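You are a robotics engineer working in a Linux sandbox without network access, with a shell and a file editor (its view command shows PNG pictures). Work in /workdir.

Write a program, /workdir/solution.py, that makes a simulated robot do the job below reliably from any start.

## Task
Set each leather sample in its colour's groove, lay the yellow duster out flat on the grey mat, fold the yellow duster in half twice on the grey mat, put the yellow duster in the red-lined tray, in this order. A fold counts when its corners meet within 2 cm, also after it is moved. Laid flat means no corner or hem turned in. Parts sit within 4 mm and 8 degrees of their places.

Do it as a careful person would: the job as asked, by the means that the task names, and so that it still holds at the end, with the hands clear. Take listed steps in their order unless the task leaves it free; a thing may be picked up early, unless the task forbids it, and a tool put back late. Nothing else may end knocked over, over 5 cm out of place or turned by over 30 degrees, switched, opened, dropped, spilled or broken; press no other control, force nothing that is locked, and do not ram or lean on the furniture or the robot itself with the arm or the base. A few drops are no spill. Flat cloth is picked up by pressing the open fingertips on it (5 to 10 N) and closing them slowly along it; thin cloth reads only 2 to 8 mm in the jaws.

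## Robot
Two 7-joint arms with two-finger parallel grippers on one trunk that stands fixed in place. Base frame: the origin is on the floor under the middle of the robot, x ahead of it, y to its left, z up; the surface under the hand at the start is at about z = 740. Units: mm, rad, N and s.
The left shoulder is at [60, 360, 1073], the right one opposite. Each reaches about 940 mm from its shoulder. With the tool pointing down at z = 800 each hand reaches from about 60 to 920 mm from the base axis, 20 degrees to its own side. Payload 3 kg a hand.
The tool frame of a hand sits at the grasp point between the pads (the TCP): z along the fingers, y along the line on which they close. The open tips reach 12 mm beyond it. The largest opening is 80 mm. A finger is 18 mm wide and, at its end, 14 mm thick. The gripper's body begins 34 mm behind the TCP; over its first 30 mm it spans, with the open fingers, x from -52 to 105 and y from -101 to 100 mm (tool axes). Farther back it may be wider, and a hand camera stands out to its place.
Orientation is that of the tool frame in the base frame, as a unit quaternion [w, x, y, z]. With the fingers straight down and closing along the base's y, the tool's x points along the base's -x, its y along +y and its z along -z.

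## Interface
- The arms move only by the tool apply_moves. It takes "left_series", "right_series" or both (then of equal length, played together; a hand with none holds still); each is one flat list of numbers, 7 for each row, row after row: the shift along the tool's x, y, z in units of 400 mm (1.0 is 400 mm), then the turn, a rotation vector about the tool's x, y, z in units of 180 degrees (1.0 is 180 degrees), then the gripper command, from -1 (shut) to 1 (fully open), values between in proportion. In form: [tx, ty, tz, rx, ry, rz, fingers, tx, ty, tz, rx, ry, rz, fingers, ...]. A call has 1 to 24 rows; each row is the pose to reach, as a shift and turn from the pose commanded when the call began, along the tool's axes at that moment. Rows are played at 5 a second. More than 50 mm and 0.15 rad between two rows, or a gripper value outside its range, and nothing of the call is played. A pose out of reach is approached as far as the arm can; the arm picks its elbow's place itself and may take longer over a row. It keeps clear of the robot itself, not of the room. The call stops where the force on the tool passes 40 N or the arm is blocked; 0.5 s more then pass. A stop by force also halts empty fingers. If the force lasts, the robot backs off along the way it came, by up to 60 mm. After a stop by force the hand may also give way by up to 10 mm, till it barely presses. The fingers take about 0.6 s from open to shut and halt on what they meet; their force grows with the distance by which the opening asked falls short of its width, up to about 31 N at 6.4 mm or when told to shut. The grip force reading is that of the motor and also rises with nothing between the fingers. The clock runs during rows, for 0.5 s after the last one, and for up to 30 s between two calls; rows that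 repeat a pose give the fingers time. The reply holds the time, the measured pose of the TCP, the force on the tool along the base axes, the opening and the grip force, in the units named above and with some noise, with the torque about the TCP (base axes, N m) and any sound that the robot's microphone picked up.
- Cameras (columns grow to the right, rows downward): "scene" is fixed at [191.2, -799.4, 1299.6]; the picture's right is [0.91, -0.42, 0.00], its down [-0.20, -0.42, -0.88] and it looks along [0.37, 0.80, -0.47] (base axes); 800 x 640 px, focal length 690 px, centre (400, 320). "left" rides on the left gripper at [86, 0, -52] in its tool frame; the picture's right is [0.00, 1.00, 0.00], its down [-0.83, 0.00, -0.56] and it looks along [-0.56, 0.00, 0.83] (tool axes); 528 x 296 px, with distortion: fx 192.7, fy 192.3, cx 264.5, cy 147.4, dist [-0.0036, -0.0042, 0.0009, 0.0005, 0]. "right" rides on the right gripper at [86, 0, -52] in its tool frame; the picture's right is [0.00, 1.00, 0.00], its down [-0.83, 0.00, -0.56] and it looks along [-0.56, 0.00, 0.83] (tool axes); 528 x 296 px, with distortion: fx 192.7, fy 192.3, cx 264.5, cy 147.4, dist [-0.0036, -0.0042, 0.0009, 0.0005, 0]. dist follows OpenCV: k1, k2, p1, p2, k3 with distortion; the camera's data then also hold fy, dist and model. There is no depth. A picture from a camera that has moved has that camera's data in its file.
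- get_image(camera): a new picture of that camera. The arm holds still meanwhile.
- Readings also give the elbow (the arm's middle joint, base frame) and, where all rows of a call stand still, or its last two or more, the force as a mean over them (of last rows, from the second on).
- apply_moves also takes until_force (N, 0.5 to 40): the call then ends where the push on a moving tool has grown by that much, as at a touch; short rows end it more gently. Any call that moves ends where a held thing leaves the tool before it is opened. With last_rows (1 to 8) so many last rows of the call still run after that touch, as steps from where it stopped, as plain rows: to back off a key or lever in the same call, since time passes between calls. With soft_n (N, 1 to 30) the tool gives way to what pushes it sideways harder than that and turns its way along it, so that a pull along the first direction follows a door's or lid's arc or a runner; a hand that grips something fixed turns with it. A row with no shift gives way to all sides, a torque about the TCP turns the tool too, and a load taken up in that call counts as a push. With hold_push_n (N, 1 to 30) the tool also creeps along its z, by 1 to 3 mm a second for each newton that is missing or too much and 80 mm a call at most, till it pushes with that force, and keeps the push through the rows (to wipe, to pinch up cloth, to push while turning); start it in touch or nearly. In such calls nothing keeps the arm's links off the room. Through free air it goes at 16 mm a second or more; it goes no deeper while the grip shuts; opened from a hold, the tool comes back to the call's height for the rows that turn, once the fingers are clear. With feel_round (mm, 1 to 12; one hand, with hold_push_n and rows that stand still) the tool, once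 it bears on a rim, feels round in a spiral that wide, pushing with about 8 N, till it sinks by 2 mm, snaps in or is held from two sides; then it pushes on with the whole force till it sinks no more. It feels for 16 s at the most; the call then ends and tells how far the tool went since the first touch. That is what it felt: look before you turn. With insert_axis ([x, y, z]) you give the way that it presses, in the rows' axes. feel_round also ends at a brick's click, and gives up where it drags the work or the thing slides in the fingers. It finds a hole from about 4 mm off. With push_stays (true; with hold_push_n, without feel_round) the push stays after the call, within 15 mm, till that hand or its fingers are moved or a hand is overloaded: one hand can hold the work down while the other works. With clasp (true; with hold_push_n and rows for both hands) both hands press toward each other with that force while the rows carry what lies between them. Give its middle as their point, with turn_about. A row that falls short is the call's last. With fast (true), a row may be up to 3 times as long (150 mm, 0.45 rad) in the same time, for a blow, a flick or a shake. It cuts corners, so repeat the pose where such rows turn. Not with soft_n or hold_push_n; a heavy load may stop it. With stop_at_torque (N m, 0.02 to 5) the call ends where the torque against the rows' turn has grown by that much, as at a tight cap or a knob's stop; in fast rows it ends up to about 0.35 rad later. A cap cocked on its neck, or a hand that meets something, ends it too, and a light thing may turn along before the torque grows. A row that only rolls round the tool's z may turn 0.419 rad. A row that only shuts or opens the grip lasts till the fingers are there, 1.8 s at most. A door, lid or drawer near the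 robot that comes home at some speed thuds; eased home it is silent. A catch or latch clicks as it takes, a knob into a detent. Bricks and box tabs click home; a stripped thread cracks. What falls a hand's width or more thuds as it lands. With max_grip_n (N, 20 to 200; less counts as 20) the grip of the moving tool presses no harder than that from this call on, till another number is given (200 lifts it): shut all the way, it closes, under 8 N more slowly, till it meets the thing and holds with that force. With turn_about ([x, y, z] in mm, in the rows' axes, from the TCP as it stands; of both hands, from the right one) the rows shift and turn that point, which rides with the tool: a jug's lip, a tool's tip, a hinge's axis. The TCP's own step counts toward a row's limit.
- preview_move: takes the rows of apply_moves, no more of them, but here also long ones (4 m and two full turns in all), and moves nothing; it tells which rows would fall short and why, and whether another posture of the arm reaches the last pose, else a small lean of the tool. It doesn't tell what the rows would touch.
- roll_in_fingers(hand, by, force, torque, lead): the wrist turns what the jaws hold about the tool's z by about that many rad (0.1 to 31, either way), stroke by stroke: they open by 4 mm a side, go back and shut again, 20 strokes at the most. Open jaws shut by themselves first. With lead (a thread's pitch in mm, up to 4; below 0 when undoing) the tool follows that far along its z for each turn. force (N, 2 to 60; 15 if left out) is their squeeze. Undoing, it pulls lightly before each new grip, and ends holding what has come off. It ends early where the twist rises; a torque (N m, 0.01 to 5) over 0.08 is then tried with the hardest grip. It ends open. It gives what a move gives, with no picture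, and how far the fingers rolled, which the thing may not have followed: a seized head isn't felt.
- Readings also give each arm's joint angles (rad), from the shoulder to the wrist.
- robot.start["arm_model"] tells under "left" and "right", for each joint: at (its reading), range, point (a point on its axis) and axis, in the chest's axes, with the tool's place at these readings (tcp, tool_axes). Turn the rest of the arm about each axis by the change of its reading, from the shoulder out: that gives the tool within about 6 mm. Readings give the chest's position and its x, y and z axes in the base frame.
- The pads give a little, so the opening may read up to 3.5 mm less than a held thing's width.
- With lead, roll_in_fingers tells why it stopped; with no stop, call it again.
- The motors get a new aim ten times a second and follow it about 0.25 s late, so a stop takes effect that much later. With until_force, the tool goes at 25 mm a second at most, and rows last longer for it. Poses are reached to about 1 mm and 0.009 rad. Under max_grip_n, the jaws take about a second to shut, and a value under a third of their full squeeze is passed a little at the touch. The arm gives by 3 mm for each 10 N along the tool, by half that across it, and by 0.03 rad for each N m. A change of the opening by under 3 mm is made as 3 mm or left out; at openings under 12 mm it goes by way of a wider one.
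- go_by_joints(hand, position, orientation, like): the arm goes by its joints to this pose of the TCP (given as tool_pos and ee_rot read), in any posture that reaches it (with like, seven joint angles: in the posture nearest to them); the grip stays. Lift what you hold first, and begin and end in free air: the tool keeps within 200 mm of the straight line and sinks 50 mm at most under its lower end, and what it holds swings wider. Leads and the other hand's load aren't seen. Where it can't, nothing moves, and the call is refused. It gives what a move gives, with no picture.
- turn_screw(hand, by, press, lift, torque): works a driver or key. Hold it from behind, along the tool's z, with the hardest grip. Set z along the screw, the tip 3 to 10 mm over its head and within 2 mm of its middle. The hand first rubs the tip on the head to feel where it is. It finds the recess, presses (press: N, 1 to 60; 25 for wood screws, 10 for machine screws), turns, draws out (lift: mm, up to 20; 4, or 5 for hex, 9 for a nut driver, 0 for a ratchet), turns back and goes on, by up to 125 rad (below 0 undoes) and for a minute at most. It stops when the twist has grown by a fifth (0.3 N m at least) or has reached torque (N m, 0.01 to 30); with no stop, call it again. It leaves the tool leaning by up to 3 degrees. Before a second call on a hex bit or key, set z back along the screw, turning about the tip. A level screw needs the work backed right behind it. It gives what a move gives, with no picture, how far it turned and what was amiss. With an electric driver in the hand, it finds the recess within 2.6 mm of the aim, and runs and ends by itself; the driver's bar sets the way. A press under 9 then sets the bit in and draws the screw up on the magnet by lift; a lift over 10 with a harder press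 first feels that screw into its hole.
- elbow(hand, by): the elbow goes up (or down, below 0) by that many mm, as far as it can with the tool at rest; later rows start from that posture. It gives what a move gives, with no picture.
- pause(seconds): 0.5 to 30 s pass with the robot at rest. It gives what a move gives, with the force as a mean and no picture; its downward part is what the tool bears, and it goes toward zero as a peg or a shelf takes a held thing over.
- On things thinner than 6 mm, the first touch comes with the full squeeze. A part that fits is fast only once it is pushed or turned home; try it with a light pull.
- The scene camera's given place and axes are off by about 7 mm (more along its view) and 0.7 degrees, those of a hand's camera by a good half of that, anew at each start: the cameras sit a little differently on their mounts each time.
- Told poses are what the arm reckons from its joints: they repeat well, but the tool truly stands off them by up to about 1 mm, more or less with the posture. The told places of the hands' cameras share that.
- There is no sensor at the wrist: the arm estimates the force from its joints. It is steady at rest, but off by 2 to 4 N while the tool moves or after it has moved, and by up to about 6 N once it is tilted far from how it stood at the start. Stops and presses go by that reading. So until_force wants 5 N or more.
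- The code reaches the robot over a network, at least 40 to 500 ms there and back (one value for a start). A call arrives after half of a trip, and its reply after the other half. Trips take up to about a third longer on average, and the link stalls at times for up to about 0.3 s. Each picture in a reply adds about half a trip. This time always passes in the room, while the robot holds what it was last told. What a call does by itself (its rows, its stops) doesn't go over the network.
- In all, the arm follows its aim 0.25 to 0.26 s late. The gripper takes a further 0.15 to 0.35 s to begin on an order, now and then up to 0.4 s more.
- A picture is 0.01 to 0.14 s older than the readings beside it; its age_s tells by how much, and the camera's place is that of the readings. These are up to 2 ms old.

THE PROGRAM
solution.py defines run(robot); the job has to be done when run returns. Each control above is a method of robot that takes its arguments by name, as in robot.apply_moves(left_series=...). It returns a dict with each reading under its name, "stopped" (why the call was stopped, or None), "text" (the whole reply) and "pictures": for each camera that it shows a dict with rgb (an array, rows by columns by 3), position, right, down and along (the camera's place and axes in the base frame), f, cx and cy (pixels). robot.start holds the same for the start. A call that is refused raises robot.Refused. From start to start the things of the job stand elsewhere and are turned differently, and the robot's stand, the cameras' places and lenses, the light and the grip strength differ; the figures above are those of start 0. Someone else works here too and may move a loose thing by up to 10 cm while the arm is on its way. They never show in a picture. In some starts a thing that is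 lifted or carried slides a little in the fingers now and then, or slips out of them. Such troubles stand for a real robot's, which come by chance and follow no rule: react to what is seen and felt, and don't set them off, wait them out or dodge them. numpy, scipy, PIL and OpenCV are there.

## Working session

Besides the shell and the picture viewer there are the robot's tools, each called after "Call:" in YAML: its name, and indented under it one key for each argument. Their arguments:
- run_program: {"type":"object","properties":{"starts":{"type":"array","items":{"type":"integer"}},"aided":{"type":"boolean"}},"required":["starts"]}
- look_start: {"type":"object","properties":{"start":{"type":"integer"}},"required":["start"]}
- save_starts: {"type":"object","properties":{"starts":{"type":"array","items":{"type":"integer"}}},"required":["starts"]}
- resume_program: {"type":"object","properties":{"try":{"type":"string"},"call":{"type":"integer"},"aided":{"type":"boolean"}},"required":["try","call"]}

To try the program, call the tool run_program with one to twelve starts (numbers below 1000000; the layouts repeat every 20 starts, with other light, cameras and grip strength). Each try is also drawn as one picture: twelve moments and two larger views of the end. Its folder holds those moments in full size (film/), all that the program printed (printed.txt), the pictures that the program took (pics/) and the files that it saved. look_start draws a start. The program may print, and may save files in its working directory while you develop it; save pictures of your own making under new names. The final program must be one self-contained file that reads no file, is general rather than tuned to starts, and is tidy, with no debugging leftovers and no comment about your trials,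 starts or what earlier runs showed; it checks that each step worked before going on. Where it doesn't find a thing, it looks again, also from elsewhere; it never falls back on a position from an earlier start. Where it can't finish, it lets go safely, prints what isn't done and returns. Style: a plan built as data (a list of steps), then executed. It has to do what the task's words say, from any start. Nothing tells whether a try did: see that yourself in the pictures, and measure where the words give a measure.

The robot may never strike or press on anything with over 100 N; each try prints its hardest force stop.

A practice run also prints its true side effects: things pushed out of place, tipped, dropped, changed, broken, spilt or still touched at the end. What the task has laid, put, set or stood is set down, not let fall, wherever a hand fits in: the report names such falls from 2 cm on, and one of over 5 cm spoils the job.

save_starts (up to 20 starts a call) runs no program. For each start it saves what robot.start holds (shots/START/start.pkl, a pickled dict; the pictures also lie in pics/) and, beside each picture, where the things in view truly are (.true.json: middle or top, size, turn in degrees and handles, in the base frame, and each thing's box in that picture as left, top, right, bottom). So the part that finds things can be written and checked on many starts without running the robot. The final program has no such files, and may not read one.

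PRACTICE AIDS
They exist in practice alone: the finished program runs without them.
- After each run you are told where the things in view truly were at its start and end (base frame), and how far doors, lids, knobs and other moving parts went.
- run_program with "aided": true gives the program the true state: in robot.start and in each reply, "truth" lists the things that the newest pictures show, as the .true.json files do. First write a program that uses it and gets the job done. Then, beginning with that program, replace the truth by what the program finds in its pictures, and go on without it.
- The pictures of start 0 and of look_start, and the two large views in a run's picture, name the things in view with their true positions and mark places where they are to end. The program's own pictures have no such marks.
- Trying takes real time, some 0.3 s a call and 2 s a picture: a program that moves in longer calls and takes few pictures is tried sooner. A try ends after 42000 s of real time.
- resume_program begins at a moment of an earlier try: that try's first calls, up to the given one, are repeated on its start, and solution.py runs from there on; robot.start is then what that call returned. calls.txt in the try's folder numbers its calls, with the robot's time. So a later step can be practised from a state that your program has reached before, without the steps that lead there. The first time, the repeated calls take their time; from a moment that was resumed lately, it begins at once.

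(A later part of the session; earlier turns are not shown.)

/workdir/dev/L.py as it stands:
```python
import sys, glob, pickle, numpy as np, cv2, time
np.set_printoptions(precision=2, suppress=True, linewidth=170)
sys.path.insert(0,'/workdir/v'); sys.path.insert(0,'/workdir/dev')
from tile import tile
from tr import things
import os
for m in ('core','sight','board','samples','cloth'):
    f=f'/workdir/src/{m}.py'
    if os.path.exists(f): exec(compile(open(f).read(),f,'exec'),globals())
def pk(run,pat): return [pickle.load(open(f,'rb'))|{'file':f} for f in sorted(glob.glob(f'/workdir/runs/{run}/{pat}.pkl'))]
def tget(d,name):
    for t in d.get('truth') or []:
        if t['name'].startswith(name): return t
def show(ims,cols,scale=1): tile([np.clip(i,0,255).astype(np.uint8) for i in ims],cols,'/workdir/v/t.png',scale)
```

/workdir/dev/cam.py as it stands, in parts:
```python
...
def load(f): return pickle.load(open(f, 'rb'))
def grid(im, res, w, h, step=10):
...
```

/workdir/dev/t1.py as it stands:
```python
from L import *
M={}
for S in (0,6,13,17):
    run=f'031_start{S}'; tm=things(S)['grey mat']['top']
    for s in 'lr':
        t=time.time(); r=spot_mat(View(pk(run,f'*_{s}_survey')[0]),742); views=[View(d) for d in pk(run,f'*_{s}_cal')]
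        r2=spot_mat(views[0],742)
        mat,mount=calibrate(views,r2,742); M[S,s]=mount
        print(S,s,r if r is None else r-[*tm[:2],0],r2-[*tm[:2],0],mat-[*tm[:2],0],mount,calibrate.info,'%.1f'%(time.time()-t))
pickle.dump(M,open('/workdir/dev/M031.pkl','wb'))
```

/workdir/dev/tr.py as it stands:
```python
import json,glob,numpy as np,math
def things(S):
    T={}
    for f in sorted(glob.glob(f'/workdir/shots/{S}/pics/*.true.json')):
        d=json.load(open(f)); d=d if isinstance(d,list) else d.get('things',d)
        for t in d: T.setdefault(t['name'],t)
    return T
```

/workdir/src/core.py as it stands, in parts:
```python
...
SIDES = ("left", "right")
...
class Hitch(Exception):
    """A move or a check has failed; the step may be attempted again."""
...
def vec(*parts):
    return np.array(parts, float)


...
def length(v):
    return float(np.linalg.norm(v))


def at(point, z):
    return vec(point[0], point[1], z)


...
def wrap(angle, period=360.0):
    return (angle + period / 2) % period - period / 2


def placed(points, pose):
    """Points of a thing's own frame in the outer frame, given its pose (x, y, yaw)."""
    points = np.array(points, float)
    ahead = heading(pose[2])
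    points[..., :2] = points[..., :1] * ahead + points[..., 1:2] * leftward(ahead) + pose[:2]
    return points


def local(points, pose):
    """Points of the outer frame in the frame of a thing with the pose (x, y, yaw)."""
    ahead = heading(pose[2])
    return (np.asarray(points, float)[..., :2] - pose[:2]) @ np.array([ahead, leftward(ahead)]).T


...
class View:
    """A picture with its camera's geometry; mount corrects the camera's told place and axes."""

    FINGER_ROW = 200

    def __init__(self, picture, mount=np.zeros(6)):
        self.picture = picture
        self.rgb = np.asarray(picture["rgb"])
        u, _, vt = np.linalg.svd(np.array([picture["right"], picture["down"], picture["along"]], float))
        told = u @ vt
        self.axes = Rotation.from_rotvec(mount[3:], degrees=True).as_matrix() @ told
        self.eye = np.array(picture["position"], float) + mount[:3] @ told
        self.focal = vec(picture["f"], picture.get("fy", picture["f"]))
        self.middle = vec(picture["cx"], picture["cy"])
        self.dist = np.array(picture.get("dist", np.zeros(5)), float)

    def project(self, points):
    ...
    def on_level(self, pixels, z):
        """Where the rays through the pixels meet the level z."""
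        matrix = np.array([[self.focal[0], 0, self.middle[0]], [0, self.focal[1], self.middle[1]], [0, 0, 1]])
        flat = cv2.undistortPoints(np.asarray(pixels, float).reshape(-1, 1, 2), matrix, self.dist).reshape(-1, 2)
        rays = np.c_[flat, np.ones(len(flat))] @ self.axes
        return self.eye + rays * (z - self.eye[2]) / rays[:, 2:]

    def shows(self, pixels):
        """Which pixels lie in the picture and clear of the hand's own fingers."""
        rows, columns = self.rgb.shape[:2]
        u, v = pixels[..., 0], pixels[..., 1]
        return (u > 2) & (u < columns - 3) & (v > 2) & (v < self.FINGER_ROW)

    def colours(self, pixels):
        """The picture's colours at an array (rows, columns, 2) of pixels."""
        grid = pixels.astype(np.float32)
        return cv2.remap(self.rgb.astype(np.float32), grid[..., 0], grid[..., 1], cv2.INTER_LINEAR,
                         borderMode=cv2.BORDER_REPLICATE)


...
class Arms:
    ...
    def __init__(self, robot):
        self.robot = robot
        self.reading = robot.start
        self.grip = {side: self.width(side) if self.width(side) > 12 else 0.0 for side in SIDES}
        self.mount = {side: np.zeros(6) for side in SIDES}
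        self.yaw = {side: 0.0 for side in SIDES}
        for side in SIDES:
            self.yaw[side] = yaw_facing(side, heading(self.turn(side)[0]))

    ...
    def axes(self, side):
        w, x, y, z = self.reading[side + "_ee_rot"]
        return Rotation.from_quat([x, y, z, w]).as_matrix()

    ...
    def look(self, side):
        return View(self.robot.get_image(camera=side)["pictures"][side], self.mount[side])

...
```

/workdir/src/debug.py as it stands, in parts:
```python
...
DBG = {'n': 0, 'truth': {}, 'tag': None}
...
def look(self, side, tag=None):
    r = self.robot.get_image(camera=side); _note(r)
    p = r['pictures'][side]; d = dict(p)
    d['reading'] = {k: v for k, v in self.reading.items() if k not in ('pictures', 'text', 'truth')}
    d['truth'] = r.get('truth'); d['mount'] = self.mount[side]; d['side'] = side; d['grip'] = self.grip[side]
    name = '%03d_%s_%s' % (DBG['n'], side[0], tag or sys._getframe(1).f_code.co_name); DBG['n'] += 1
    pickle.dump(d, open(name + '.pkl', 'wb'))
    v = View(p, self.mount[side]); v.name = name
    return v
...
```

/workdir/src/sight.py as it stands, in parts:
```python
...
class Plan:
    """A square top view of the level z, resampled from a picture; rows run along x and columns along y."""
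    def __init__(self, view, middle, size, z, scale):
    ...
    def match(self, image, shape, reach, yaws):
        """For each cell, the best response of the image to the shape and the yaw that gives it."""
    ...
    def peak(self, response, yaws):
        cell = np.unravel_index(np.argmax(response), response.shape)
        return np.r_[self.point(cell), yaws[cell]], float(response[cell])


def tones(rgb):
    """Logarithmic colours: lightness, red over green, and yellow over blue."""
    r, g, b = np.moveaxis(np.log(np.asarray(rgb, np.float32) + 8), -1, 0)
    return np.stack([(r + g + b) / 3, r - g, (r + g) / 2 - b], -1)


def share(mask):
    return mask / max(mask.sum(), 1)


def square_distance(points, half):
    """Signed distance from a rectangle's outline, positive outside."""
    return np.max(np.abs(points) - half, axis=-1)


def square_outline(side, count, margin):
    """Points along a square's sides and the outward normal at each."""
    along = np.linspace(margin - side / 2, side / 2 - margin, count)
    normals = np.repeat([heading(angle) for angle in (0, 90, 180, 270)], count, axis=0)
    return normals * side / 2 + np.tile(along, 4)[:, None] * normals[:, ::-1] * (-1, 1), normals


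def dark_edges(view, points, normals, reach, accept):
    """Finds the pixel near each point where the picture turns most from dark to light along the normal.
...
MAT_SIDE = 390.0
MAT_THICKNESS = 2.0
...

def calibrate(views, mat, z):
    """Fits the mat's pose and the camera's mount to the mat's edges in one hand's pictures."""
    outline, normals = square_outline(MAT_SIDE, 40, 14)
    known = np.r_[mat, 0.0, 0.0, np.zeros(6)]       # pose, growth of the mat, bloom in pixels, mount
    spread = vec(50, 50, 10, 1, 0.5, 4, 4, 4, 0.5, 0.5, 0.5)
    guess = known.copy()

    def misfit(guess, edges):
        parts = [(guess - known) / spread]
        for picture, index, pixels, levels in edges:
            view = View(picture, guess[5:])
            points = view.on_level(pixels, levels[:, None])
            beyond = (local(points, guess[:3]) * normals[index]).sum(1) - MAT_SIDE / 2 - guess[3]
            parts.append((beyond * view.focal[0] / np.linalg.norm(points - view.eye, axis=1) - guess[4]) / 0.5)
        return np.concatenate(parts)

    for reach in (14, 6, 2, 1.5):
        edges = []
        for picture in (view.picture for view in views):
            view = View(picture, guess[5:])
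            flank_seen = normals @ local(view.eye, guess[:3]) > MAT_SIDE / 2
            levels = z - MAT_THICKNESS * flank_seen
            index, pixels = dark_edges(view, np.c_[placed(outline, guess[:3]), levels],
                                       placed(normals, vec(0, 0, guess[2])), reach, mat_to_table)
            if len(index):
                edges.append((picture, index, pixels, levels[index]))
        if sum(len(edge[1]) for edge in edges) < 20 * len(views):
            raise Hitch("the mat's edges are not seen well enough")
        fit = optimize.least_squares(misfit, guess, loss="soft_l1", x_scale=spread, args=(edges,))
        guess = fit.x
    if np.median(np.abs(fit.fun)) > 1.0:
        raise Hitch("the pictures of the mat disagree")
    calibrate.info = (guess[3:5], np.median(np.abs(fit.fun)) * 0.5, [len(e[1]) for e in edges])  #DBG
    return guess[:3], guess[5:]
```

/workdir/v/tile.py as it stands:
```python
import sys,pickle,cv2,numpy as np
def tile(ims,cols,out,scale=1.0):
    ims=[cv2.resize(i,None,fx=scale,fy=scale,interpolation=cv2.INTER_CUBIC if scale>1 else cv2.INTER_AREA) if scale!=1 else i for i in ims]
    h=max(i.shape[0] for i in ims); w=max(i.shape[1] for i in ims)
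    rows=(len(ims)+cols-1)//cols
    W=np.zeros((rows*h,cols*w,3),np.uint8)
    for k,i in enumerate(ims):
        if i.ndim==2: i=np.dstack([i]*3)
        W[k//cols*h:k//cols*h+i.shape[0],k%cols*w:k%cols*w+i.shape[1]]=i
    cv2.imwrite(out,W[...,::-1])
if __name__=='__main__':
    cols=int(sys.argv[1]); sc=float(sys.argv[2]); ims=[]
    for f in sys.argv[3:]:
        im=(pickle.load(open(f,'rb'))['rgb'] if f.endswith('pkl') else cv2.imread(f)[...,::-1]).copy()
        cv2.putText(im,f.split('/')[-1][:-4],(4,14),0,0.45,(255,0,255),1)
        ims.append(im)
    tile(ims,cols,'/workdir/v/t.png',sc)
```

```bash
cd /workdir && python3 - <<'E'
s=open('src/sight.py').read()
i=s.index('def calibrate')
s=s[:i]+'''def calibrate(views, mat, z):
    """Fits the mat's pose and the camera's mount to the mat's edges in one hand's pictures."""
    outline, normals = square_outline(MAT_SIDE, 40, 14)
    # The unknowns: the mat's pose, the bloom of light edges in pixels, the mount, and a small slip of each view.
    known = np.r_[mat, 0.0, np.zeros(6 + 3 * len(views))]
    spread = np.r_[30, 30, 5, 0.3, 4, 4, 4, 0.5, 0.5, 0.5, np.full(3 * len(views), 0.4)]
    guess = known.copy()

    def corrected(guess, number):
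        return View(views[number].picture, guess[4:10] + np.r_[guess[10 + 3 * number:13 + 3 * number], 0, 0, 0])

    def misfit(guess, edges, noise):
        parts = []
        for number, index, pixels, levels in edges:
            view = corrected(guess, number)
            points = view.on_level(pixels, levels[:, None])
            beyond = (local(points, guess[:3]) * normals[index]).sum(1) - MAT_SIDE / 2
            parts.append(beyond * view.focal[0] / np.linalg.norm(points - view.eye, axis=1) - guess[3])
        return np.r_[softened(np.concatenate(parts) / noise), (guess - known) / spread]

    for reach, noise in ((24, 3.0), (14, 1.5), (7, 0.7), (3, 0.3), (2, 0.3)):
        edges = []
        for number in range(len(views)):
            view = corrected(guess, number)
            levels = z - MAT_THICKNESS * (normals @ local(view.eye, guess[:3]) > MAT_SIDE / 2)
            index, pixels = dark_edges(view, np.c_[placed(outline, guess[:3]), levels],
                                       placed(normals, vec(0, 0, guess[2])), reach, mat_to_table)
            if len(index):
                edges.append((number, index, pixels, levels[index]))
        if sum(len(edge[1]) for edge in edges) < 20 * len(views):
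            raise Hitch("the mat's edges are not seen well enough")
        fit = optimize.least_squares(misfit, guess, x_scale=spread, args=(edges, noise), max_nfev=12)
        guess = fit.x
    if np.median(np.abs(fit.fun)) > 1.0:
        raise Hitch("the pictures of the mat disagree")
    calibrate.info = (guess[3], np.median(np.abs(fit.fun)) * 0.3, [len(e[1]) for e in edges], np.abs(guess[10:]).max())  #DBG
    return guess[:3], guess[4:10]
'''
s=s.replace('''def share(mask):''','''def softened(misfits):
    """Residuals for a least-squares fit that pays little heed to outliers."""
    return np.sign(misfits) * np.sqrt(np.log1p(misfits ** 2))


def share(mask):''')
open('src/sight.py','w').write(s)
E
cd dev; python3 t1.py; cat > t5.py <<'E'
from L import *
M=pickle.load(open('M031.pkl','rb'))
ys=np.linspace(-40,40,17)
def model(g):
    x0,pitch,R,hw,y0,hl=g; P=[];N=[]
    for i in range(7):
        c=vec(x0+pitch*i+R,y0)
        for sg in (1,-1):
            for y in ys:
                n=vec(-math.sqrt(1-(y/R)**2),y/R); P.append(c+n*(R+sg*hw)); N.append(sg*n)
        for sg in (1,-1):
            for dx in (-1,1):
                P.append(vec(c[0]-math.sqrt(R*R-hl*hl)+dx,y0+sg*hl)); N.append(vec(0,sg))
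    return np.array(P),np.array(N)
for S in (0,6,13,17):
  for pat in ('017*','018*'):
    d=pk(f'031_start{S}',pat)[0]; v=View(d,M[S,'r']); B=things(S)['grooved sample board']
    p=np.r_[B['centre'][:2],B['yaw'],753 if S==0 else 754.5,0,0, 110,4,44.3]
    def w(p):
        P,N=model((-78.5,25,p[6],p[7],0,p[8])); return placed(np.c_[P,p[3]+P@p[4:6]/100],p[:3]),placed(N,vec(0,0,p[2]))
    for reach in (3,1.5,1):
        P,N=w(p); idx,px=dark_edges(v,P,N,reach,lambda a,b:b[:,0]-a[:,0]>0.4)
        def f(p):
            P,N=w(p); Q=v.on_level(px,P[idx,2:3]); return ((Q-P[idx])[:,:2]*N[idx]).sum(1)
        r=optimize.least_squares(f,p,loss='soft_l1',f_scale=0.2); p=r.x
    print(S,pat,p[:3]-[*B['centre'][:2],B['yaw']],p[3:],len(idx),'%.2f'%np.median(abs(r.fun)),B['foot_top_z'])
E
python3 t5.py
```

```text
0 l [2.  5.3 0. ] [ 3.3 -0.4  0. ] [0.   1.17 0.11] [-0.61 -0.27 -1.41 -0.2   0.16  0.1 ] (np.float64(-0.03490622702833267), np.float64(0.05698421875472478), [120, 99, 55, 46, 44], np.float64(0.295643529400487)) 0.5
0 r [ 1.8 -4.7  0. ] [9.6 0.7 0. ] [ 0.01  0.34 -0.04] [ 0.85 -0.87 -5.91 -0.03  0.07  0.08] (np.float64(-0.25497508543976555), np.float64(0.03563457013785222), [124, 100, 62, 47, 47], np.float64(0.16490827577943126)) 0.5
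6 l [ 2.7 -0.9  0. ] [4.3 4.7 0. ] [ 0.02 -0.87  0.03] [-4.27  5.54  2.75 -0.77  0.07 -0.24] (np.float64(-0.3514888688306548), np.float64(0.0653157705536604), [57, 83, 40, 44, 7], np.float64(0.5355513293411952)) 0.7
6 r [-3.4 -1.2  0. ] [-5.   0.3  0. ] [-0.18 -0.05  0.13] [-4.01  2.37  1.64  0.06 -0.23 -0.17] (np.float64(-0.12332966578154948), np.float64(0.05341176848607141), [92, 81, 26, 28, 6], np.float64(0.31422672008509195)) 0.5
13 l [ 2.1 -5.7  0. ] [-5.3 -5.8  0. ] [-0.3   0.19  0.03] [ 4.21 -0.31  2.59  0.18 -0.09  0.16] (np.float64(-0.16885750698168694), np.float64(0.049246660480049456), [68, 85, 50, 45, 11], np.float64(0.41569603623436424)) 0.7
13 r [-2.  -0.2  0. ] [-5.9  1.6  0. ] [-0.03 -0.06  0.01] [-0.95  3.51  0.35  0.23  0.02  0.3 ] (np.float64(-0.19767970209241026), np.float64(0.04048503810851474), [107, 98, 47, 33, 19], np.float64(0.16075098806660743)) 0.5
17 l [-3.2 -0.9  0. ] [-5.7  0.5  0. ] [ 0.58  0.84 -0.01] [ 1.69  0.4  -1.6   0.35  0.24 -0.26] (np.float64(-0.1743914936107868), np.float64(0.054562753660013584), [113, 86, 56, 46, 19], np.float64(0.38300113092168825)) 0.6
17 r [ 1.2 -0.3  0. ] [ 4.7 -4.4  0. ] [-0.33 -1.19 -0.02] [ 3.14 -5.49  3.5  -0.14 -0.03 -0.19] (np.float64(-0.12635352257779006), np.float64(0.04747201632048436), [72, 100, 35, 26, 43], np.float64(0.30389113919625776)) 0.5
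0 017* [ 0.58  0.65 -0.4 ] [752.4   -0.36  -0.28 108.6    3.94  44.52] 266 0.12 [740.0, 753.0]
0 018* [ 0.8   0.66 -0.45] [752.66  -0.02  -0.32 109.52   3.99  44.65] 266 0.09 [740.0, 753.0]
6 017* [ 0.61  0.36 -0.22] [755.11  -1.28  -0.17 108.88   3.81  44.49] 266 0.11 [740.0, 756.0]
6 018* [ 0.57  0.03 -0.26] [755.18  -1.11  -0.06 109.17   3.87  44.61] 266 0.10 [740.0, 756.0]
13 017* [-0.28 -0.52 -0.51] [754.55   1.56   0.13 109.91   3.84  44.45] 266 0.10 [740.0, 756.0]
13 018* [-0.32 -0.44 -0.49] [754.55   1.23   0.18 109.78   3.9   44.48] 266 0.09 [740.0, 756.0]
17 017* [-0.42 -1.04  0.38] [755.66   1.61  -0.48 110.46   3.81  44.33] 266 0.13 [740.0, 756.0]
17 018* [-0.74 -1.18  0.43] [754.96   1.18   0.04 108.67   3.88  44.58] 266 0.11 [740.0, 756.0]
```

```bash
cd /workdir/dev; cat > t6.py <<'E'
from L import *
def arc(t):
    s=np.linspace(-43,43,19); P=np.c_[110*(1-np.cos(s/110))-4,110*np.sin(s/110)]
    return placed(P,vec(*t['centre'][:2],t['yaw']))
for S in range(20):
    Tn=things(S); C=vec(*Tn['grey mat']['top'][:2]); Lf=Tn.get('sample leaflet'); sm={k[:5]:t for k,t in Tn.items() if 'leather' in k}
    lp=vec(*Lf['centre'][:2],Lf['yaw']+90); B=Tn['grooved sample board']
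    out=[]
    for k,t in sm.items():
        A=arc(t); apex=A[9]; yaw=wrap(t['yaw']+90,180)
        body=placed([[x,y] for x in (-34,34) for y in (-101,101)],vec(*apex,yaw))
        l=local(body,lp); inside=np.abs(l[:,1])<215
        cl=(-96.5+0.73*51-l[:,0])
        gap=-96.5-local(A,lp)[:,0].max()-3
        oth=np.concatenate([arc(u) for kk,u in sm.items() if kk!=k]); d=square_distance(local(oth,vec(*apex,yaw)),vec(9,23)).min()-3
        bd=square_distance(local(placed([[x,y] for x in (-9,9) for y in (-23,23)],vec(*apex,yaw)),vec(*B['centre'][:2],B['yaw'])),vec(98,64)).min()
        if cl.min()<15 or d<8 or bd<8: out.append(f"{k} {apex-C} yaw {t['yaw']} body {cl.min():.0f} gap {gap:.0f} ly {local(apex,lp)[1]:.0f} nb {d:.0f} bd {bd:.0f} tilt {t['tilt']}")
    print(S,len(sm),'foot',int(Lf['centre'][0]-96.5-C[0]),Lf['yaw'],*out,sep='\n   ' if out else ' ')
E
python3 t6.py | tr '\n' ' ' | sed 's/ \+/ /g; s/ \([0-9]\+\) \([0-9]\) foot/\n\1 \2 foot/g'
```

```text
0 7 foot 249 -92.0 tan l [ 163.97 -303.12] yaw -104.0 body 68 gap 42 ly -25 nb 7 bd 193 tilt 0 black [ 27.56 -334.04] yaw -98.0 body 213 gap 176 ly -61 nb 7 bd 60 tilt 0 pink [ 184.8 -232.24] yaw 162.0 body -3 gap 59 ly 46 nb 62 bd 200 tilt 7
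1 7 foot 247 -91.0 teal [ -11.21 -245.99] yaw 87.0 body 258 gap 213 ly -41 nb 3 bd 49 tilt 0 silve [ 8.79 -275.01] yaw -87.0 body 234 gap 192 ly -70 nb 3 bd 69 tilt 0
2 7 foot 250 -89.0 silve [ 17.63 -260.05] yaw -99.0 body 219 gap 190 ly 22 nb 6 bd 70 tilt 0
3 7 foot 256 -91.0 tan l [ 155.79 -280.01] yaw -87.0 body 96 gap 54 ly -66 nb 6 bd 191 tilt 0 Traceback (most recent call last):
  File "/workdir/dev/t6.py", line 7, in <module>
    lp=vec(*Lf['centre'][:2],Lf['yaw']+90); B=Tn['grooved sample board']
            ~~^^^^^^^^^^
TypeError: 'NoneType' object is not subscriptable
```

```bash
cd /workdir/dev; sed -i "s/    lp=vec(\*Lf/    if Lf is None: Lf={'centre':[C[0]+346,C[1]-230],'yaw':-90.01}\n    lp=vec(*Lf/; s/or d<8 or bd<8/or d<5 or bd<8/" t6.py; python3 t6.py | tr '\n' ' ' | sed 's/ \+/ /g; s/ \([0-9]\+\) \([0-9]\) foot/\n\1 \2 foot/g'
```

```text
0 7 foot 249 -92.0 pink [ 184.8 -232.24] yaw 162.0 body -3 gap 59 ly 46 nb 62 bd 200 tilt 7
1 7 foot 247 -91.0 teal [ -11.21 -245.99] yaw 87.0 body 258 gap 213 ly -41 nb 3 bd 49 tilt 0 silve [ 8.79 -275.01] yaw -87.0 body 234 gap 192 ly -70 nb 3 bd 69 tilt 0
2 7 foot 250 -89.0
3 7 foot 256 -91.0
4 7 foot 249 -90.01
5 7 foot 252 -90.0
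6 7 foot 252 -90.0 tan l [ 233.99 -212.28] yaw 176.0 body -47 gap 15 ly 3 nb 43 bd 265 tilt 0
7 7 foot 241 -86.0 brown [-192. -285.93] yaw -1.0 body 369 gap 420 ly -7 nb 155 bd 8 tilt 0
8 7 foot 249 -90.01
9 7 foot 258 -93.0 red l [ 189.06 -308.69] yaw 10.0 body -7 gap 42 ly -143 nb 17 bd 229 tilt 0
10 7 foot 263 -91.0
11 7 foot 257 -89.0 pink [ 228.94 -236.69] yaw 170.0 body -40 gap 24 ly -17 nb 52 bd 260 tilt 0
12 7 foot 253 -90.0 black [ 48.07 -334. ] yaw -91.0 body 207 gap 161 ly -101 nb 2 bd 49 tilt 0 pink [ 182.93 -257.73] yaw 137.0 body 11 gap 45 ly -25 nb 22 bd 182 tilt 0
13 7 foot 249 -88.0
14 7 foot 258 -88.0 silve [ 216.9 -216.9] yaw 167.0 body -28 gap 34 ly 16 nb 57 bd 264 tilt 0
15 7 foot 254 -91.0
16 7 foot 249 -90.01 tan l [ 211.03 -326.51] yaw -7.0 body -29 gap 22 ly -97 nb 32 bd 253 tilt 0
17 7 foot 249 -90.01 pink [ 214.01 -129.21] yaw 3.0 body -30 gap 22 ly 101 nb 109 bd 248 tilt 0
18 7 foot 270 -90.0
19 7 foot 256 -86.0 pink [ 213.95 -168.63] yaw 171.0 body -27 gap 36 ly 22 nb 46 bd 194 tilt 0 
```

```bash
cd /workdir && python3 - <<'E'
s=open('src/core.py').read()
s=s.replace('''    """A picture with its camera's geometry; mount corrects the camera's told place and axes."""
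''','''    """A picture with its camera's geometry; mount corrects the camera's told pose, and gain its colour cast."""
''')
s=s.replace('''    def __init__(self, picture, mount=np.zeros(6)):
        self.picture = picture
        self.rgb = np.asarray(picture["rgb"])
''','''    def __init__(self, picture, mount, gain):
        self.picture, self.gain = picture, gain
        self.rgb = np.asarray(picture["rgb"])
''')
s=s.replace('''        return cv2.remap(self.rgb.astype(np.float32), grid[..., 0], grid[..., 1], cv2.INTER_LINEAR,
                         borderMode=cv2.BORDER_REPLICATE)
''','''        return cv2.remap(self.rgb * np.float32(self.gain), grid[..., 0], grid[..., 1], cv2.INTER_LINEAR,
                         borderMode=cv2.BORDER_REPLICATE)

    def white(self):
        """The lightness of the table, on the scale of tones()."""
        return float(np.log(np.percentile(self.rgb[:self.FINGER_ROW:2, ::2].mean(-1), 90) + 8))
''')
s=s.replace('''        self.yaw = {side: 0.0''','''        self.gain = {side: np.ones(3) for side in SIDES}
        self.yaw = {side: 0.0''')
s=s.replace('''["pictures"][side], self.mount[side])''','''["pictures"][side], self.mount[side], self.gain[side])''')
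open('src/core.py','w').write(s)
s=open('src/sight.py').read()
s=s.replace('''        return View(views[number].picture, guess[4:10] + np.r_[guess[10 + 3 * number:13 + 3 * number], 0, 0, 0])''','''        slip = np.r_[guess[10 + 3 * number:13 + 3 * number], 0, 0, 0]
        return View(views[number].picture, guess[4:10] + slip, views[number].gain)''')
s=s.replace('''def calibrate(''','''def grey_gain(view, mat, z):
    """The gains of red, green and blue that make the mat neutral grey."""
    plan = Plan(view, mat, MAT_SIDE / 2, z, 4.0)
    grey = np.median(plan.rgb[plan.seen], axis=0) / view.gain
    return grey.mean() / grey


def calibrate(''')
open('src/sight.py','w').write(s)
s=open('src/debug.py').read()
s=s.replace("d['mount'] = self.mount[side];","d['mount'] = self.mount[side]; d['gain'] = self.gain[side];").replace("View(p, self.mount[side])","View(p, self.mount[side], self.gain[side])")
open('src/debug.py','w').write(s)
E
cat > src/board.py <<'E'


# ---------------------------------------------------------------- seeing: board, samples and leaflet

# A sample and its groove are arcs. In their own frame the apex is the origin and the ends curve toward +x.
ARC_RADIUS = 110.0
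SAMPLE_HALF_LENGTH, SAMPLE_HALF_WIDTH, SAMPLE_HEIGHT = 43.0, 3.0, 10.0
GROOVE_HALF_SPAN, GROOVE_HALF_WIDTH, GROOVE_DEPTH = 44.5, 3.9, 5.0
GROOVE_APEXES = -78.5 + 25.0 * np.arange(7)
DOT_FROM_APEX = vec(7.5, -53.5)
BOARD_HALF_SIZE = vec(98, 64)
BOARD_HEIGHT = 13.0
LEAFLET_HALF_WIDTH, LEAFLET_SLOPE = 210.0, 0.73


def arc_points(along):
    angle = np.asarray(along, float) / ARC_RADIUS
    return ARC_RADIUS * np.stack([1 - np.cos(angle), np.sin(angle)], -1)


def arc_distance(points, half_width=SAMPLE_HALF_WIDTH):
    """Signed distance from a sample's footprint, positive outside."""
    x, y = ARC_RADIUS - points[..., 0], points[..., 1]
    return np.maximum(np.abs(np.hypot(x, y) - ARC_RADIUS) - half_width,
                      np.abs(np.arctan2(y, x)) * ARC_RADIUS - SAMPLE_HALF_LENGTH)


class Board(namedtuple("Board", "pose top slope")):
    """The board's pose, and the height and slopes (along its own axes) of its top."""

    def points(self, own):
        own = np.asarray(own, float)
        return np.concatenate([placed(own, self.pose), (self.top + own @ self.slope)[..., None]], -1)

    def groove(self, number):
        """The pose of a groove's apex, and the height of the board's top there."""
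        x, y, z = self.points(vec(GROOVE_APEXES[number], 0))
        return vec(x, y, self.pose[2]), z

    def dot_tones(self, view):
        """The colour of each groove's dot, or None unless all are in view."""
        patch = np.array([(x, y) for x in (-2.5, 0, 2.5) for y in (-2.5, 0, 2.5)]) + DOT_FROM_APEX
        pixels = view.project(self.points([patch + (x, 0) for x in GROOVE_APEXES]))
        return tones(view.colours(pixels).mean(1)) - (view.white(), 0, 0) if view.shows(pixels).all() else None


def spot_board(view, table, near=None):
    """The rough pose of the board, by its grooves in the wood, or None; near narrows the search to a known pose."""
    top = table + BOARD_HEIGHT
    plan = Plan(view, view.eye, 800, top, 2.5) if near is None else Plan(view, near, 520, top, 2.0)
    light, red, yellow = np.moveaxis(tones(plan.rgb), -1, 0)
    wood = (light > view.white() - 0.65) & (red > 0.12) & (red < 0.36) & (yellow > 0.32) & (yellow < 0.72)

    def shape(points):
        outside = square_distance(points, BOARD_HALF_SIZE)
        groove = np.min([arc_distance(points - (x, 0), GROOVE_HALF_WIDTH) for x in GROOVE_APEXES], axis=0)
        return (share((outside < 0) & (groove > 1)) - 1.2 * share(groove < -0.5)
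                - 0.5 * share((outside > 8) & (outside < 24)))

    yaws = range(0, 360, 3) if near is None else near[2] + np.arange(-45, 46, 3)
    pose, score = plan.peak(*plan.match(plan.seen * (2.0 * wood - 1), shape, 150, yaws))
    spot_board.info = score  #DBG
    return Board(pose, top, np.zeros(2)) if score > 0.55 else None


def groove_outline(number):
    """Points along a groove's rim, in the board's frame, and the normals toward the wood."""
    along = np.linspace(-40, 40, 21)
    radial = np.stack([-np.cos(along / ARC_RADIUS), np.sin(along / ARC_RADIUS)], -1)
    ends = [(ARC_RADIUS - math.sqrt(ARC_RADIUS ** 2 - GROOVE_HALF_SPAN ** 2) + x, y * GROOVE_HALF_SPAN)
            for y in (1, -1) for x in (-1.5, 0, 1.5)]
    points = np.r_[arc_points(along) + GROOVE_HALF_WIDTH * radial, arc_points(along) - GROOVE_HALF_WIDTH * radial, ends]
    return points + (GROOVE_APEXES[number], 0), np.r_[radial, -radial, [(0, 1)] * 3, [(0, -1)] * 3]


def fit_board(view, board, grooves, trust):
    """Refines the board's pose on the rims of these empty grooves, or returns None if they are not there.

    trust is how far (mm) the height of its top may be off.
    """
    points, normals = (np.concatenate(part) for part in zip(*map(groove_outline, grooves)))
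    known = np.r_[board.pose, board.top, board.slope]
    spread = vec(10, 10, 10, trust, trust / 100, trust / 100)
    guess = known.copy()

    def posed(guess):
        return Board(guess[:3], guess[3], guess[4:])

    def misfit(guess, index, pixels, noise):
        rim = posed(guess).points(points[index])
        beyond = ((local(view.on_level(pixels, rim[:, 2:]), guess[:3]) - points[index]) * normals[index]).sum(1)
        return np.r_[softened(beyond / noise), (guess - known) / spread]

    for reach, noise in ((4, 1.0), (2, 0.4), (1, 0.25)):
        rim = posed(guess).points(points)
        index, pixels = dark_edges(view, rim, placed(normals, vec(0, 0, guess[2])), reach, groove_to_wood)
        if len(index) < 12:
            return None
        fit = optimize.least_squares(misfit, guess, x_scale=spread, args=(index, pixels, noise))
        guess = fit.x
    agreeing = np.sum(np.abs(fit.fun[:len(index)]) < 1.2)
    fit_board.info = (agreeing, view.shows(view.project(rim)).sum())  #DBG
    return posed(guess) if agreeing >= max(12, 0.45 * view.shows(view.project(rim)).sum()) else None


def groove_to_wood(dark, light):
    return (light[:, 0] - dark[:, 0] > 0.3) & (light[:, 2] > 0.25)


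Sample = namedtuple("Sample", "pose tone quality")


def spot_samples(view, table, middle, size):
    """All that looks like a sample standing on the table or the mat in a square of that size."""
    plan = Plan(view, middle, size, table + SAMPLE_HEIGHT / 2, 1.5)
    ground = tones(cv2.medianBlur(np.clip(plan.rgb, 0, 255).astype(np.uint8), 21))
    odd = np.clip(np.linalg.norm((tones(plan.rgb) - ground) * (0.6, 1, 1), axis=-1) / 0.2, 0, 1)
    plain = plan.seen & (np.abs(ground[..., 1] - 0.03) < 0.11) & (np.abs(ground[..., 2] - 0.1) < 0.21)
    plain &= ground[..., 0] > view.white() - 1.5

    def shape(points):
        distance = arc_distance(points)
        return share(distance < -0.5) - share((distance > 6) & (distance < 12))

    response, yaws = plan.match(odd * plain, shape, 60, range(0, 360, 6))
    found = []
    for _ in range(14):
        pose, score = plan.peak(response, yaws)
        if score < 0.45:
            break
        response[arc_distance(local(plan.xy, pose)) < 16] = 0
        sample = fit_sample(view, pose, table)
        if sample:
            found.append(sample)
    return found


def fit_sample(view, pose, foot, clipped=False):
    """Fits the outline of a sample that stands on the level foot, starting from the pose; None if none is there."""
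    levels = foot + SAMPLE_HEIGHT * vec(0.08, 0.5, 0.92)
    ends = view.project(np.c_[placed(arc_points([-SAMPLE_HALF_LENGTH, 0, SAMPLE_HALF_LENGTH]), pose), [levels[1]] * 3])
    if not (clipped or view.shows(ends).all()):
        return None
    grain = np.clip(length(at(pose, foot) - view.eye) / view.focal[0], 0.5, 1.5)
    plan = Plan(view, pose, 130, levels[1], grain)
    near = plan.seen & (arc_distance(local(plan.xy, pose)) < 12)
    window = 2 * int(15 / grain) + 1
    ground = tones(cv2.medianBlur(np.clip(plan.rgb, 0, 255).astype(np.uint8), window))[near]
    tone = tones(plan.rgb)[near]
    hits = [view.eye[:2] + (plan.xy[near] - view.eye[:2]) * (view.eye[2] - z) / (view.eye[2] - levels[1]) for z in levels]
    weight = vec(0.35, 1, 1)

    def outside(pose):
        return np.min([arc_distance(local(hit, pose)) for hit in hits], axis=0)

    def misfit(pose, cover):
        return 0.5 - 0.5 * np.tanh(outside(pose) / grain) - cover

    for _ in range(3):
        core = outside(pose) < -1.2
        if core.sum() < 20:
            return None
        own = np.median(tone[core], axis=0)
        contrast = (own - ground) * weight
        cover = ((tone - ground) * weight * contrast).sum(1) / ((contrast ** 2).sum(1) + 1e-3)
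        cover = np.clip((cover - 0.2) / 0.6, 0, 1)
        fit = optimize.least_squares(misfit, pose, args=(cover,), diff_step=None, max_nfev=15)
        pose = fit.x
    quality = 1 - np.sum(fit.fun ** 2) / max(np.sum(outside(pose) < 0), 1)
    return Sample(pose, own - (view.white(), 0, 0), quality) if quality > 0.3 else None
E
cd dev; cat > t7.py <<'E'
from L import *
M=pickle.load(open('M031.pkl','rb'))
def truths(S): return {k[:3]:np.r_[placed(vec(-4.1,0),vec(*t['centre'][:2],t['yaw'])),t['yaw']] for k,t in things(S).items() if 'leather' in k}
def err(p,Tt):
    k=min(Tt,key=lambda k:length(Tt[k][:2]-p[:2])); return k,np.r_[local(p,Tt[k]),wrap(p[2]-Tt[k][2])]
if __name__=='__main__':
  for S in (0,6,13,17):
    run=f'031_start{S}'; C=vec(*things(S)['grey mat']['top'][:2],0); B=things(S)['grooved sample board']
    g=grey_gain(View(pk(run,'010*')[0],M[S,'r'],np.ones(3)),C,742); V=lambda d:View(d,M[S,'r'],g)
    for pat in ('015*','017*'):
        v=V(pk(run,pat)[0]); t=time.time(); b=spot_board(v,740); t=time.time()-t; b2=fit_board(v,b,range(7),3)
        print(S,pat,b.pose-[*B['centre'][:2],B['yaw']],'%.2f'%spot_board.info,b2.pose-[*B['centre'][:2],B['yaw']],b2.top,fit_board.info,'%.1fs'%t)
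    print(b2.dot_tones(v).tolist().__repr__()[:0],*b2.dot_tones(v))
    Tt=truths(S)
    for pat in ('015*','016*'):
        v=V(pk(run,pat)[0]); t=time.time(); f=spot_samples(v,740,v.eye,600); print(pat,'%.1fs'%(time.time()-t))
        for s in f: print('  ',*err(s.pose,Tt),s.tone,'%.2f'%s.quality)
E
python3 t7.py
```

```text
0 015* [  1.82  -0.22 359.  ] 2.42 [  0.31   0.49 359.69] 752.3189950179992 (np.int64(326), np.int64(336)) 0.8s
0 017* [  0.31   0.29 359.  ] 2.53 [  0.57   0.62 359.6 ] 752.3837624081665 (np.int64(331), np.int64(336)) 0.8s
 [-0.55  0.34  0.74] [-1.32  0.09  0.15] [-0.96  1.    0.59] [-0.75 -0.74 -0.31] [-1.14  0.34  0.52] [-0.26  0.02  0.05] [-0.34  0.57  0.11]
015* 0.8s
   bro [ 157.36 -177.53 -152.52] [-0.29  0.02  0.12] 0.38
   bro [ 149.85 -117.19  -26.97] [-0.21  0.05  0.18] 0.46
   tea [ -14.67 -174.24  174.45] [-0.09  0.06  0.19] 0.52
   bro [ 157.52 -211.85  -95.13] [-0.3  0.   0.1] 0.36
016* 0.8s
   red [0.45 0.22 0.15] [-1.16  0.96  0.6 ] 0.91
   tan [-0.51  0.7   0.27] [-0.73  0.32  0.67] 0.97
   bro [-0.26  0.51  0.28] [-1.21  0.3   0.45] 0.88
   sil [ 4.72  1.4  -0.44] [-0.57  0.06  0.19] 0.86
   red [-191.61  -64.    113.4 ] [-1.26  0.16  0.3 ] 0.38
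   red [-108.32 -126.68  122.63] [-1.09  0.13  0.21] 0.36
6 015* [  1.78   0.99 359.  ] 2.43 [  0.16  -0.14 359.76] 754.9376969942837 (np.int64(331), np.int64(336)) 0.8s
6 017* [  0.79   0.2  359.  ] 2.54 [  0.62   0.33 359.78] 755.0860090927898 (np.int64(330), np.int64(336)) 0.8s
 [-0.54  0.33  0.7 ] [-1.25  0.1   0.16] [-0.99  0.92  0.57] [-0.83 -0.64 -0.26] [-1.18  0.31  0.49] [-0.36  0.03  0.06] [-0.43  0.55  0.13]
015* 0.8s
   bro [1.57 0.22 0.4 ] [-1.11  0.24  0.39] 0.86
   tea [ -67.19 -112.3   -67.74] [-1.09  0.05  0.09] 0.46
   bro [141.98 -72.68 -34.42] [-0.17  0.06  0.18] 0.49
   bro [ 140.34 -131.7  -163.64] [-0.23  0.03  0.13] 0.39
   bro [ 126.02 -134.12    6.87] [-0.25  0.03  0.13] 0.50
016* 0.8s
   bla [1.16 0.09 0.66] [-1.4   0.07  0.15] 0.95
   red [ 1.23  2.15 -0.57] [-1.09  0.84  0.54] 0.91
   tea [ 0.88 -2.14  0.86] [-0.73 -0.58 -0.23] 0.92
   tan [-1.4  -0.23  0.49] [-0.66  0.31  0.64] 0.93
   red [206.68   0.85 -81.13] [-1.15  0.16  0.32] 0.41
   red [128.32  78.52 -68.24] [-0.93  0.14  0.25] 0.32
13 015* [ 1.73 -1.65  0.  ] 2.38 [-0.24 -0.57 -0.46] 754.1945318936749 (np.int64(332), np.int64(336)) 0.7s
13 017* [ 1.04 -1.54  0.  ] 2.45 [-0.26 -0.53 -0.5 ] 754.5085022517305 (np.int64(330), np.int64(336)) 0.8s
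 [-0.62  0.35  0.76] [-1.37  0.14  0.24] [-1.02  1.    0.65] [-0.74 -0.69 -0.27] [-1.08  0.35  0.55] [-0.24  0.03  0.07] [-0.38  0.55  0.13]
015* 1.0s
   bla [ 192.42 -193.91   15.79] [-0.24  0.02  0.12] 0.46
   bla [ 198.01 -132.3   -25.16] [-0.24  0.03  0.15] 0.37
   tea [   2.19    5.41 -170.27] [-1.04 -0.45 -0.13] 0.69
   bla [ 208.14 -187.75 -149.27] [-0.24 -0.    0.1 ] 0.38
   tea [-210.35   72.84  -26.03] [-1.15  0.03  0.04] 0.50
   tea [-101.36   73.68 -113.73] [-1.08  0.09  0.16] 0.42
   tea [-77.79  16.28 165.77] [-0.37  0.07  0.22] 0.67
   tea [-157.62   95.24 -105.56] [-1.07  0.06  0.09] 0.40
016* 0.8s
   bro [0.26 0.11 0.1 ] [-1.07  0.28  0.43] 0.86
   red [ 0.08  0.02 -0.34] [-1.03  0.86  0.55] 0.91
   tan [ 0.12  0.03 -0.41] [-0.68  0.32  0.64] 0.97
   pin [-1.23  0.25  0.18] [-0.51  0.35  0.18] 0.95
   bro [113.13 -92.91  71.28] [-0.25  0.17  0.38] 0.48
   tea [  -0.41   -6.78 -161.47] [-0.79 -0.18 -0.01] 0.46
17 015* [ 0.08 -0.64  2.  ] 2.44 [-0.74 -1.03  0.44] 755.0312615614299 (np.int64(324), np.int64(336)) 0.8s
17 017* [-0.16 -1.39 -1.  ] 2.46 [-0.37 -1.04  0.4 ] 755.5947978419446 (np.int64(324), np.int64(336)) 0.8s
 [-0.66  0.36  0.75] [-1.38  0.14  0.22] [-0.98  1.01  0.65] [-0.68 -0.69 -0.28] [-1.    0.33  0.53] [-0.2   0.04  0.07] [-0.25  0.53  0.13]
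015* 0.8s
   bro [ 0.61 -1.43 -0.09] [-1.01  0.23  0.36] 0.85
   sil [-169.93  -64.63  -89.81] [-1.07  0.09  0.15] 0.44
   bro [  47.44 -207.64  166.45] [-0.26  0.03  0.12] 0.39
   bro [  80.73 -156.89  -67.27] [-0.2   0.06  0.18] 0.49
   bro [  33.15 -200.78  -25.55] [-0.27  0.02  0.13] 0.52
016* 0.9s
   red [ 1.03 -0.65 -0.31] [-1.01  0.83  0.53] 0.91
   tan [ 1.31 -1.   -0.01] [-0.66  0.32  0.62] 0.97
   bla [-0.59 -1.45 -0.26] [-1.33  0.07  0.14] 0.95
   tea [ 0.45 -1.55 -0.05] [-0.72 -0.59 -0.23] 0.89
   sil [ 5.59 -0.7   0.22] [-0.57  0.07  0.2 ] 0.93
   pin [-0.84 -0.65 -0.53] [-0.26  0.38  0.15] 0.95
   tea [  48.15 -113.62 -142.4 ] [-1.19  0.15  0.31] 0.35
   tea [ 120.58  -52.9  -142.32] [-1.    0.12  0.17] 0.38
```

```bash
cd /workdir/dev; cat > t8.py <<'E'
from t7 import *
ims=[]
for S,pat,k in ((0,'016*','sil'),(17,'016*','sil'),(6,'016*','sil'),(13,'015*','tea'),(0,'016*','pin'),(0,'024*','sil'),(17,'024*','sil'),(6,'024*','sil'),(13,'022*','tea'),(0,'025*','pin')):
    run=f'031_start{S}'; C=vec(*things(S)['grey mat']['top'][:2],0)
    g=grey_gain(View(pk(run,'010*')[0],M[S,'r'],np.ones(3)),C,742); v=View(pk(run,pat)[0],M[S,'r'],g)
    p=truths(S)[k]; pl=Plan(v,p,120,745,0.4); im=pl.rgb.copy()
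    d=arc_distance(local(pl.xy,p)); im[(np.abs(d-5)<0.25)]=(255,0,0); ims.append(im)
show(ims,5)
E
python3 t8.py
```

```text
(no output)
```

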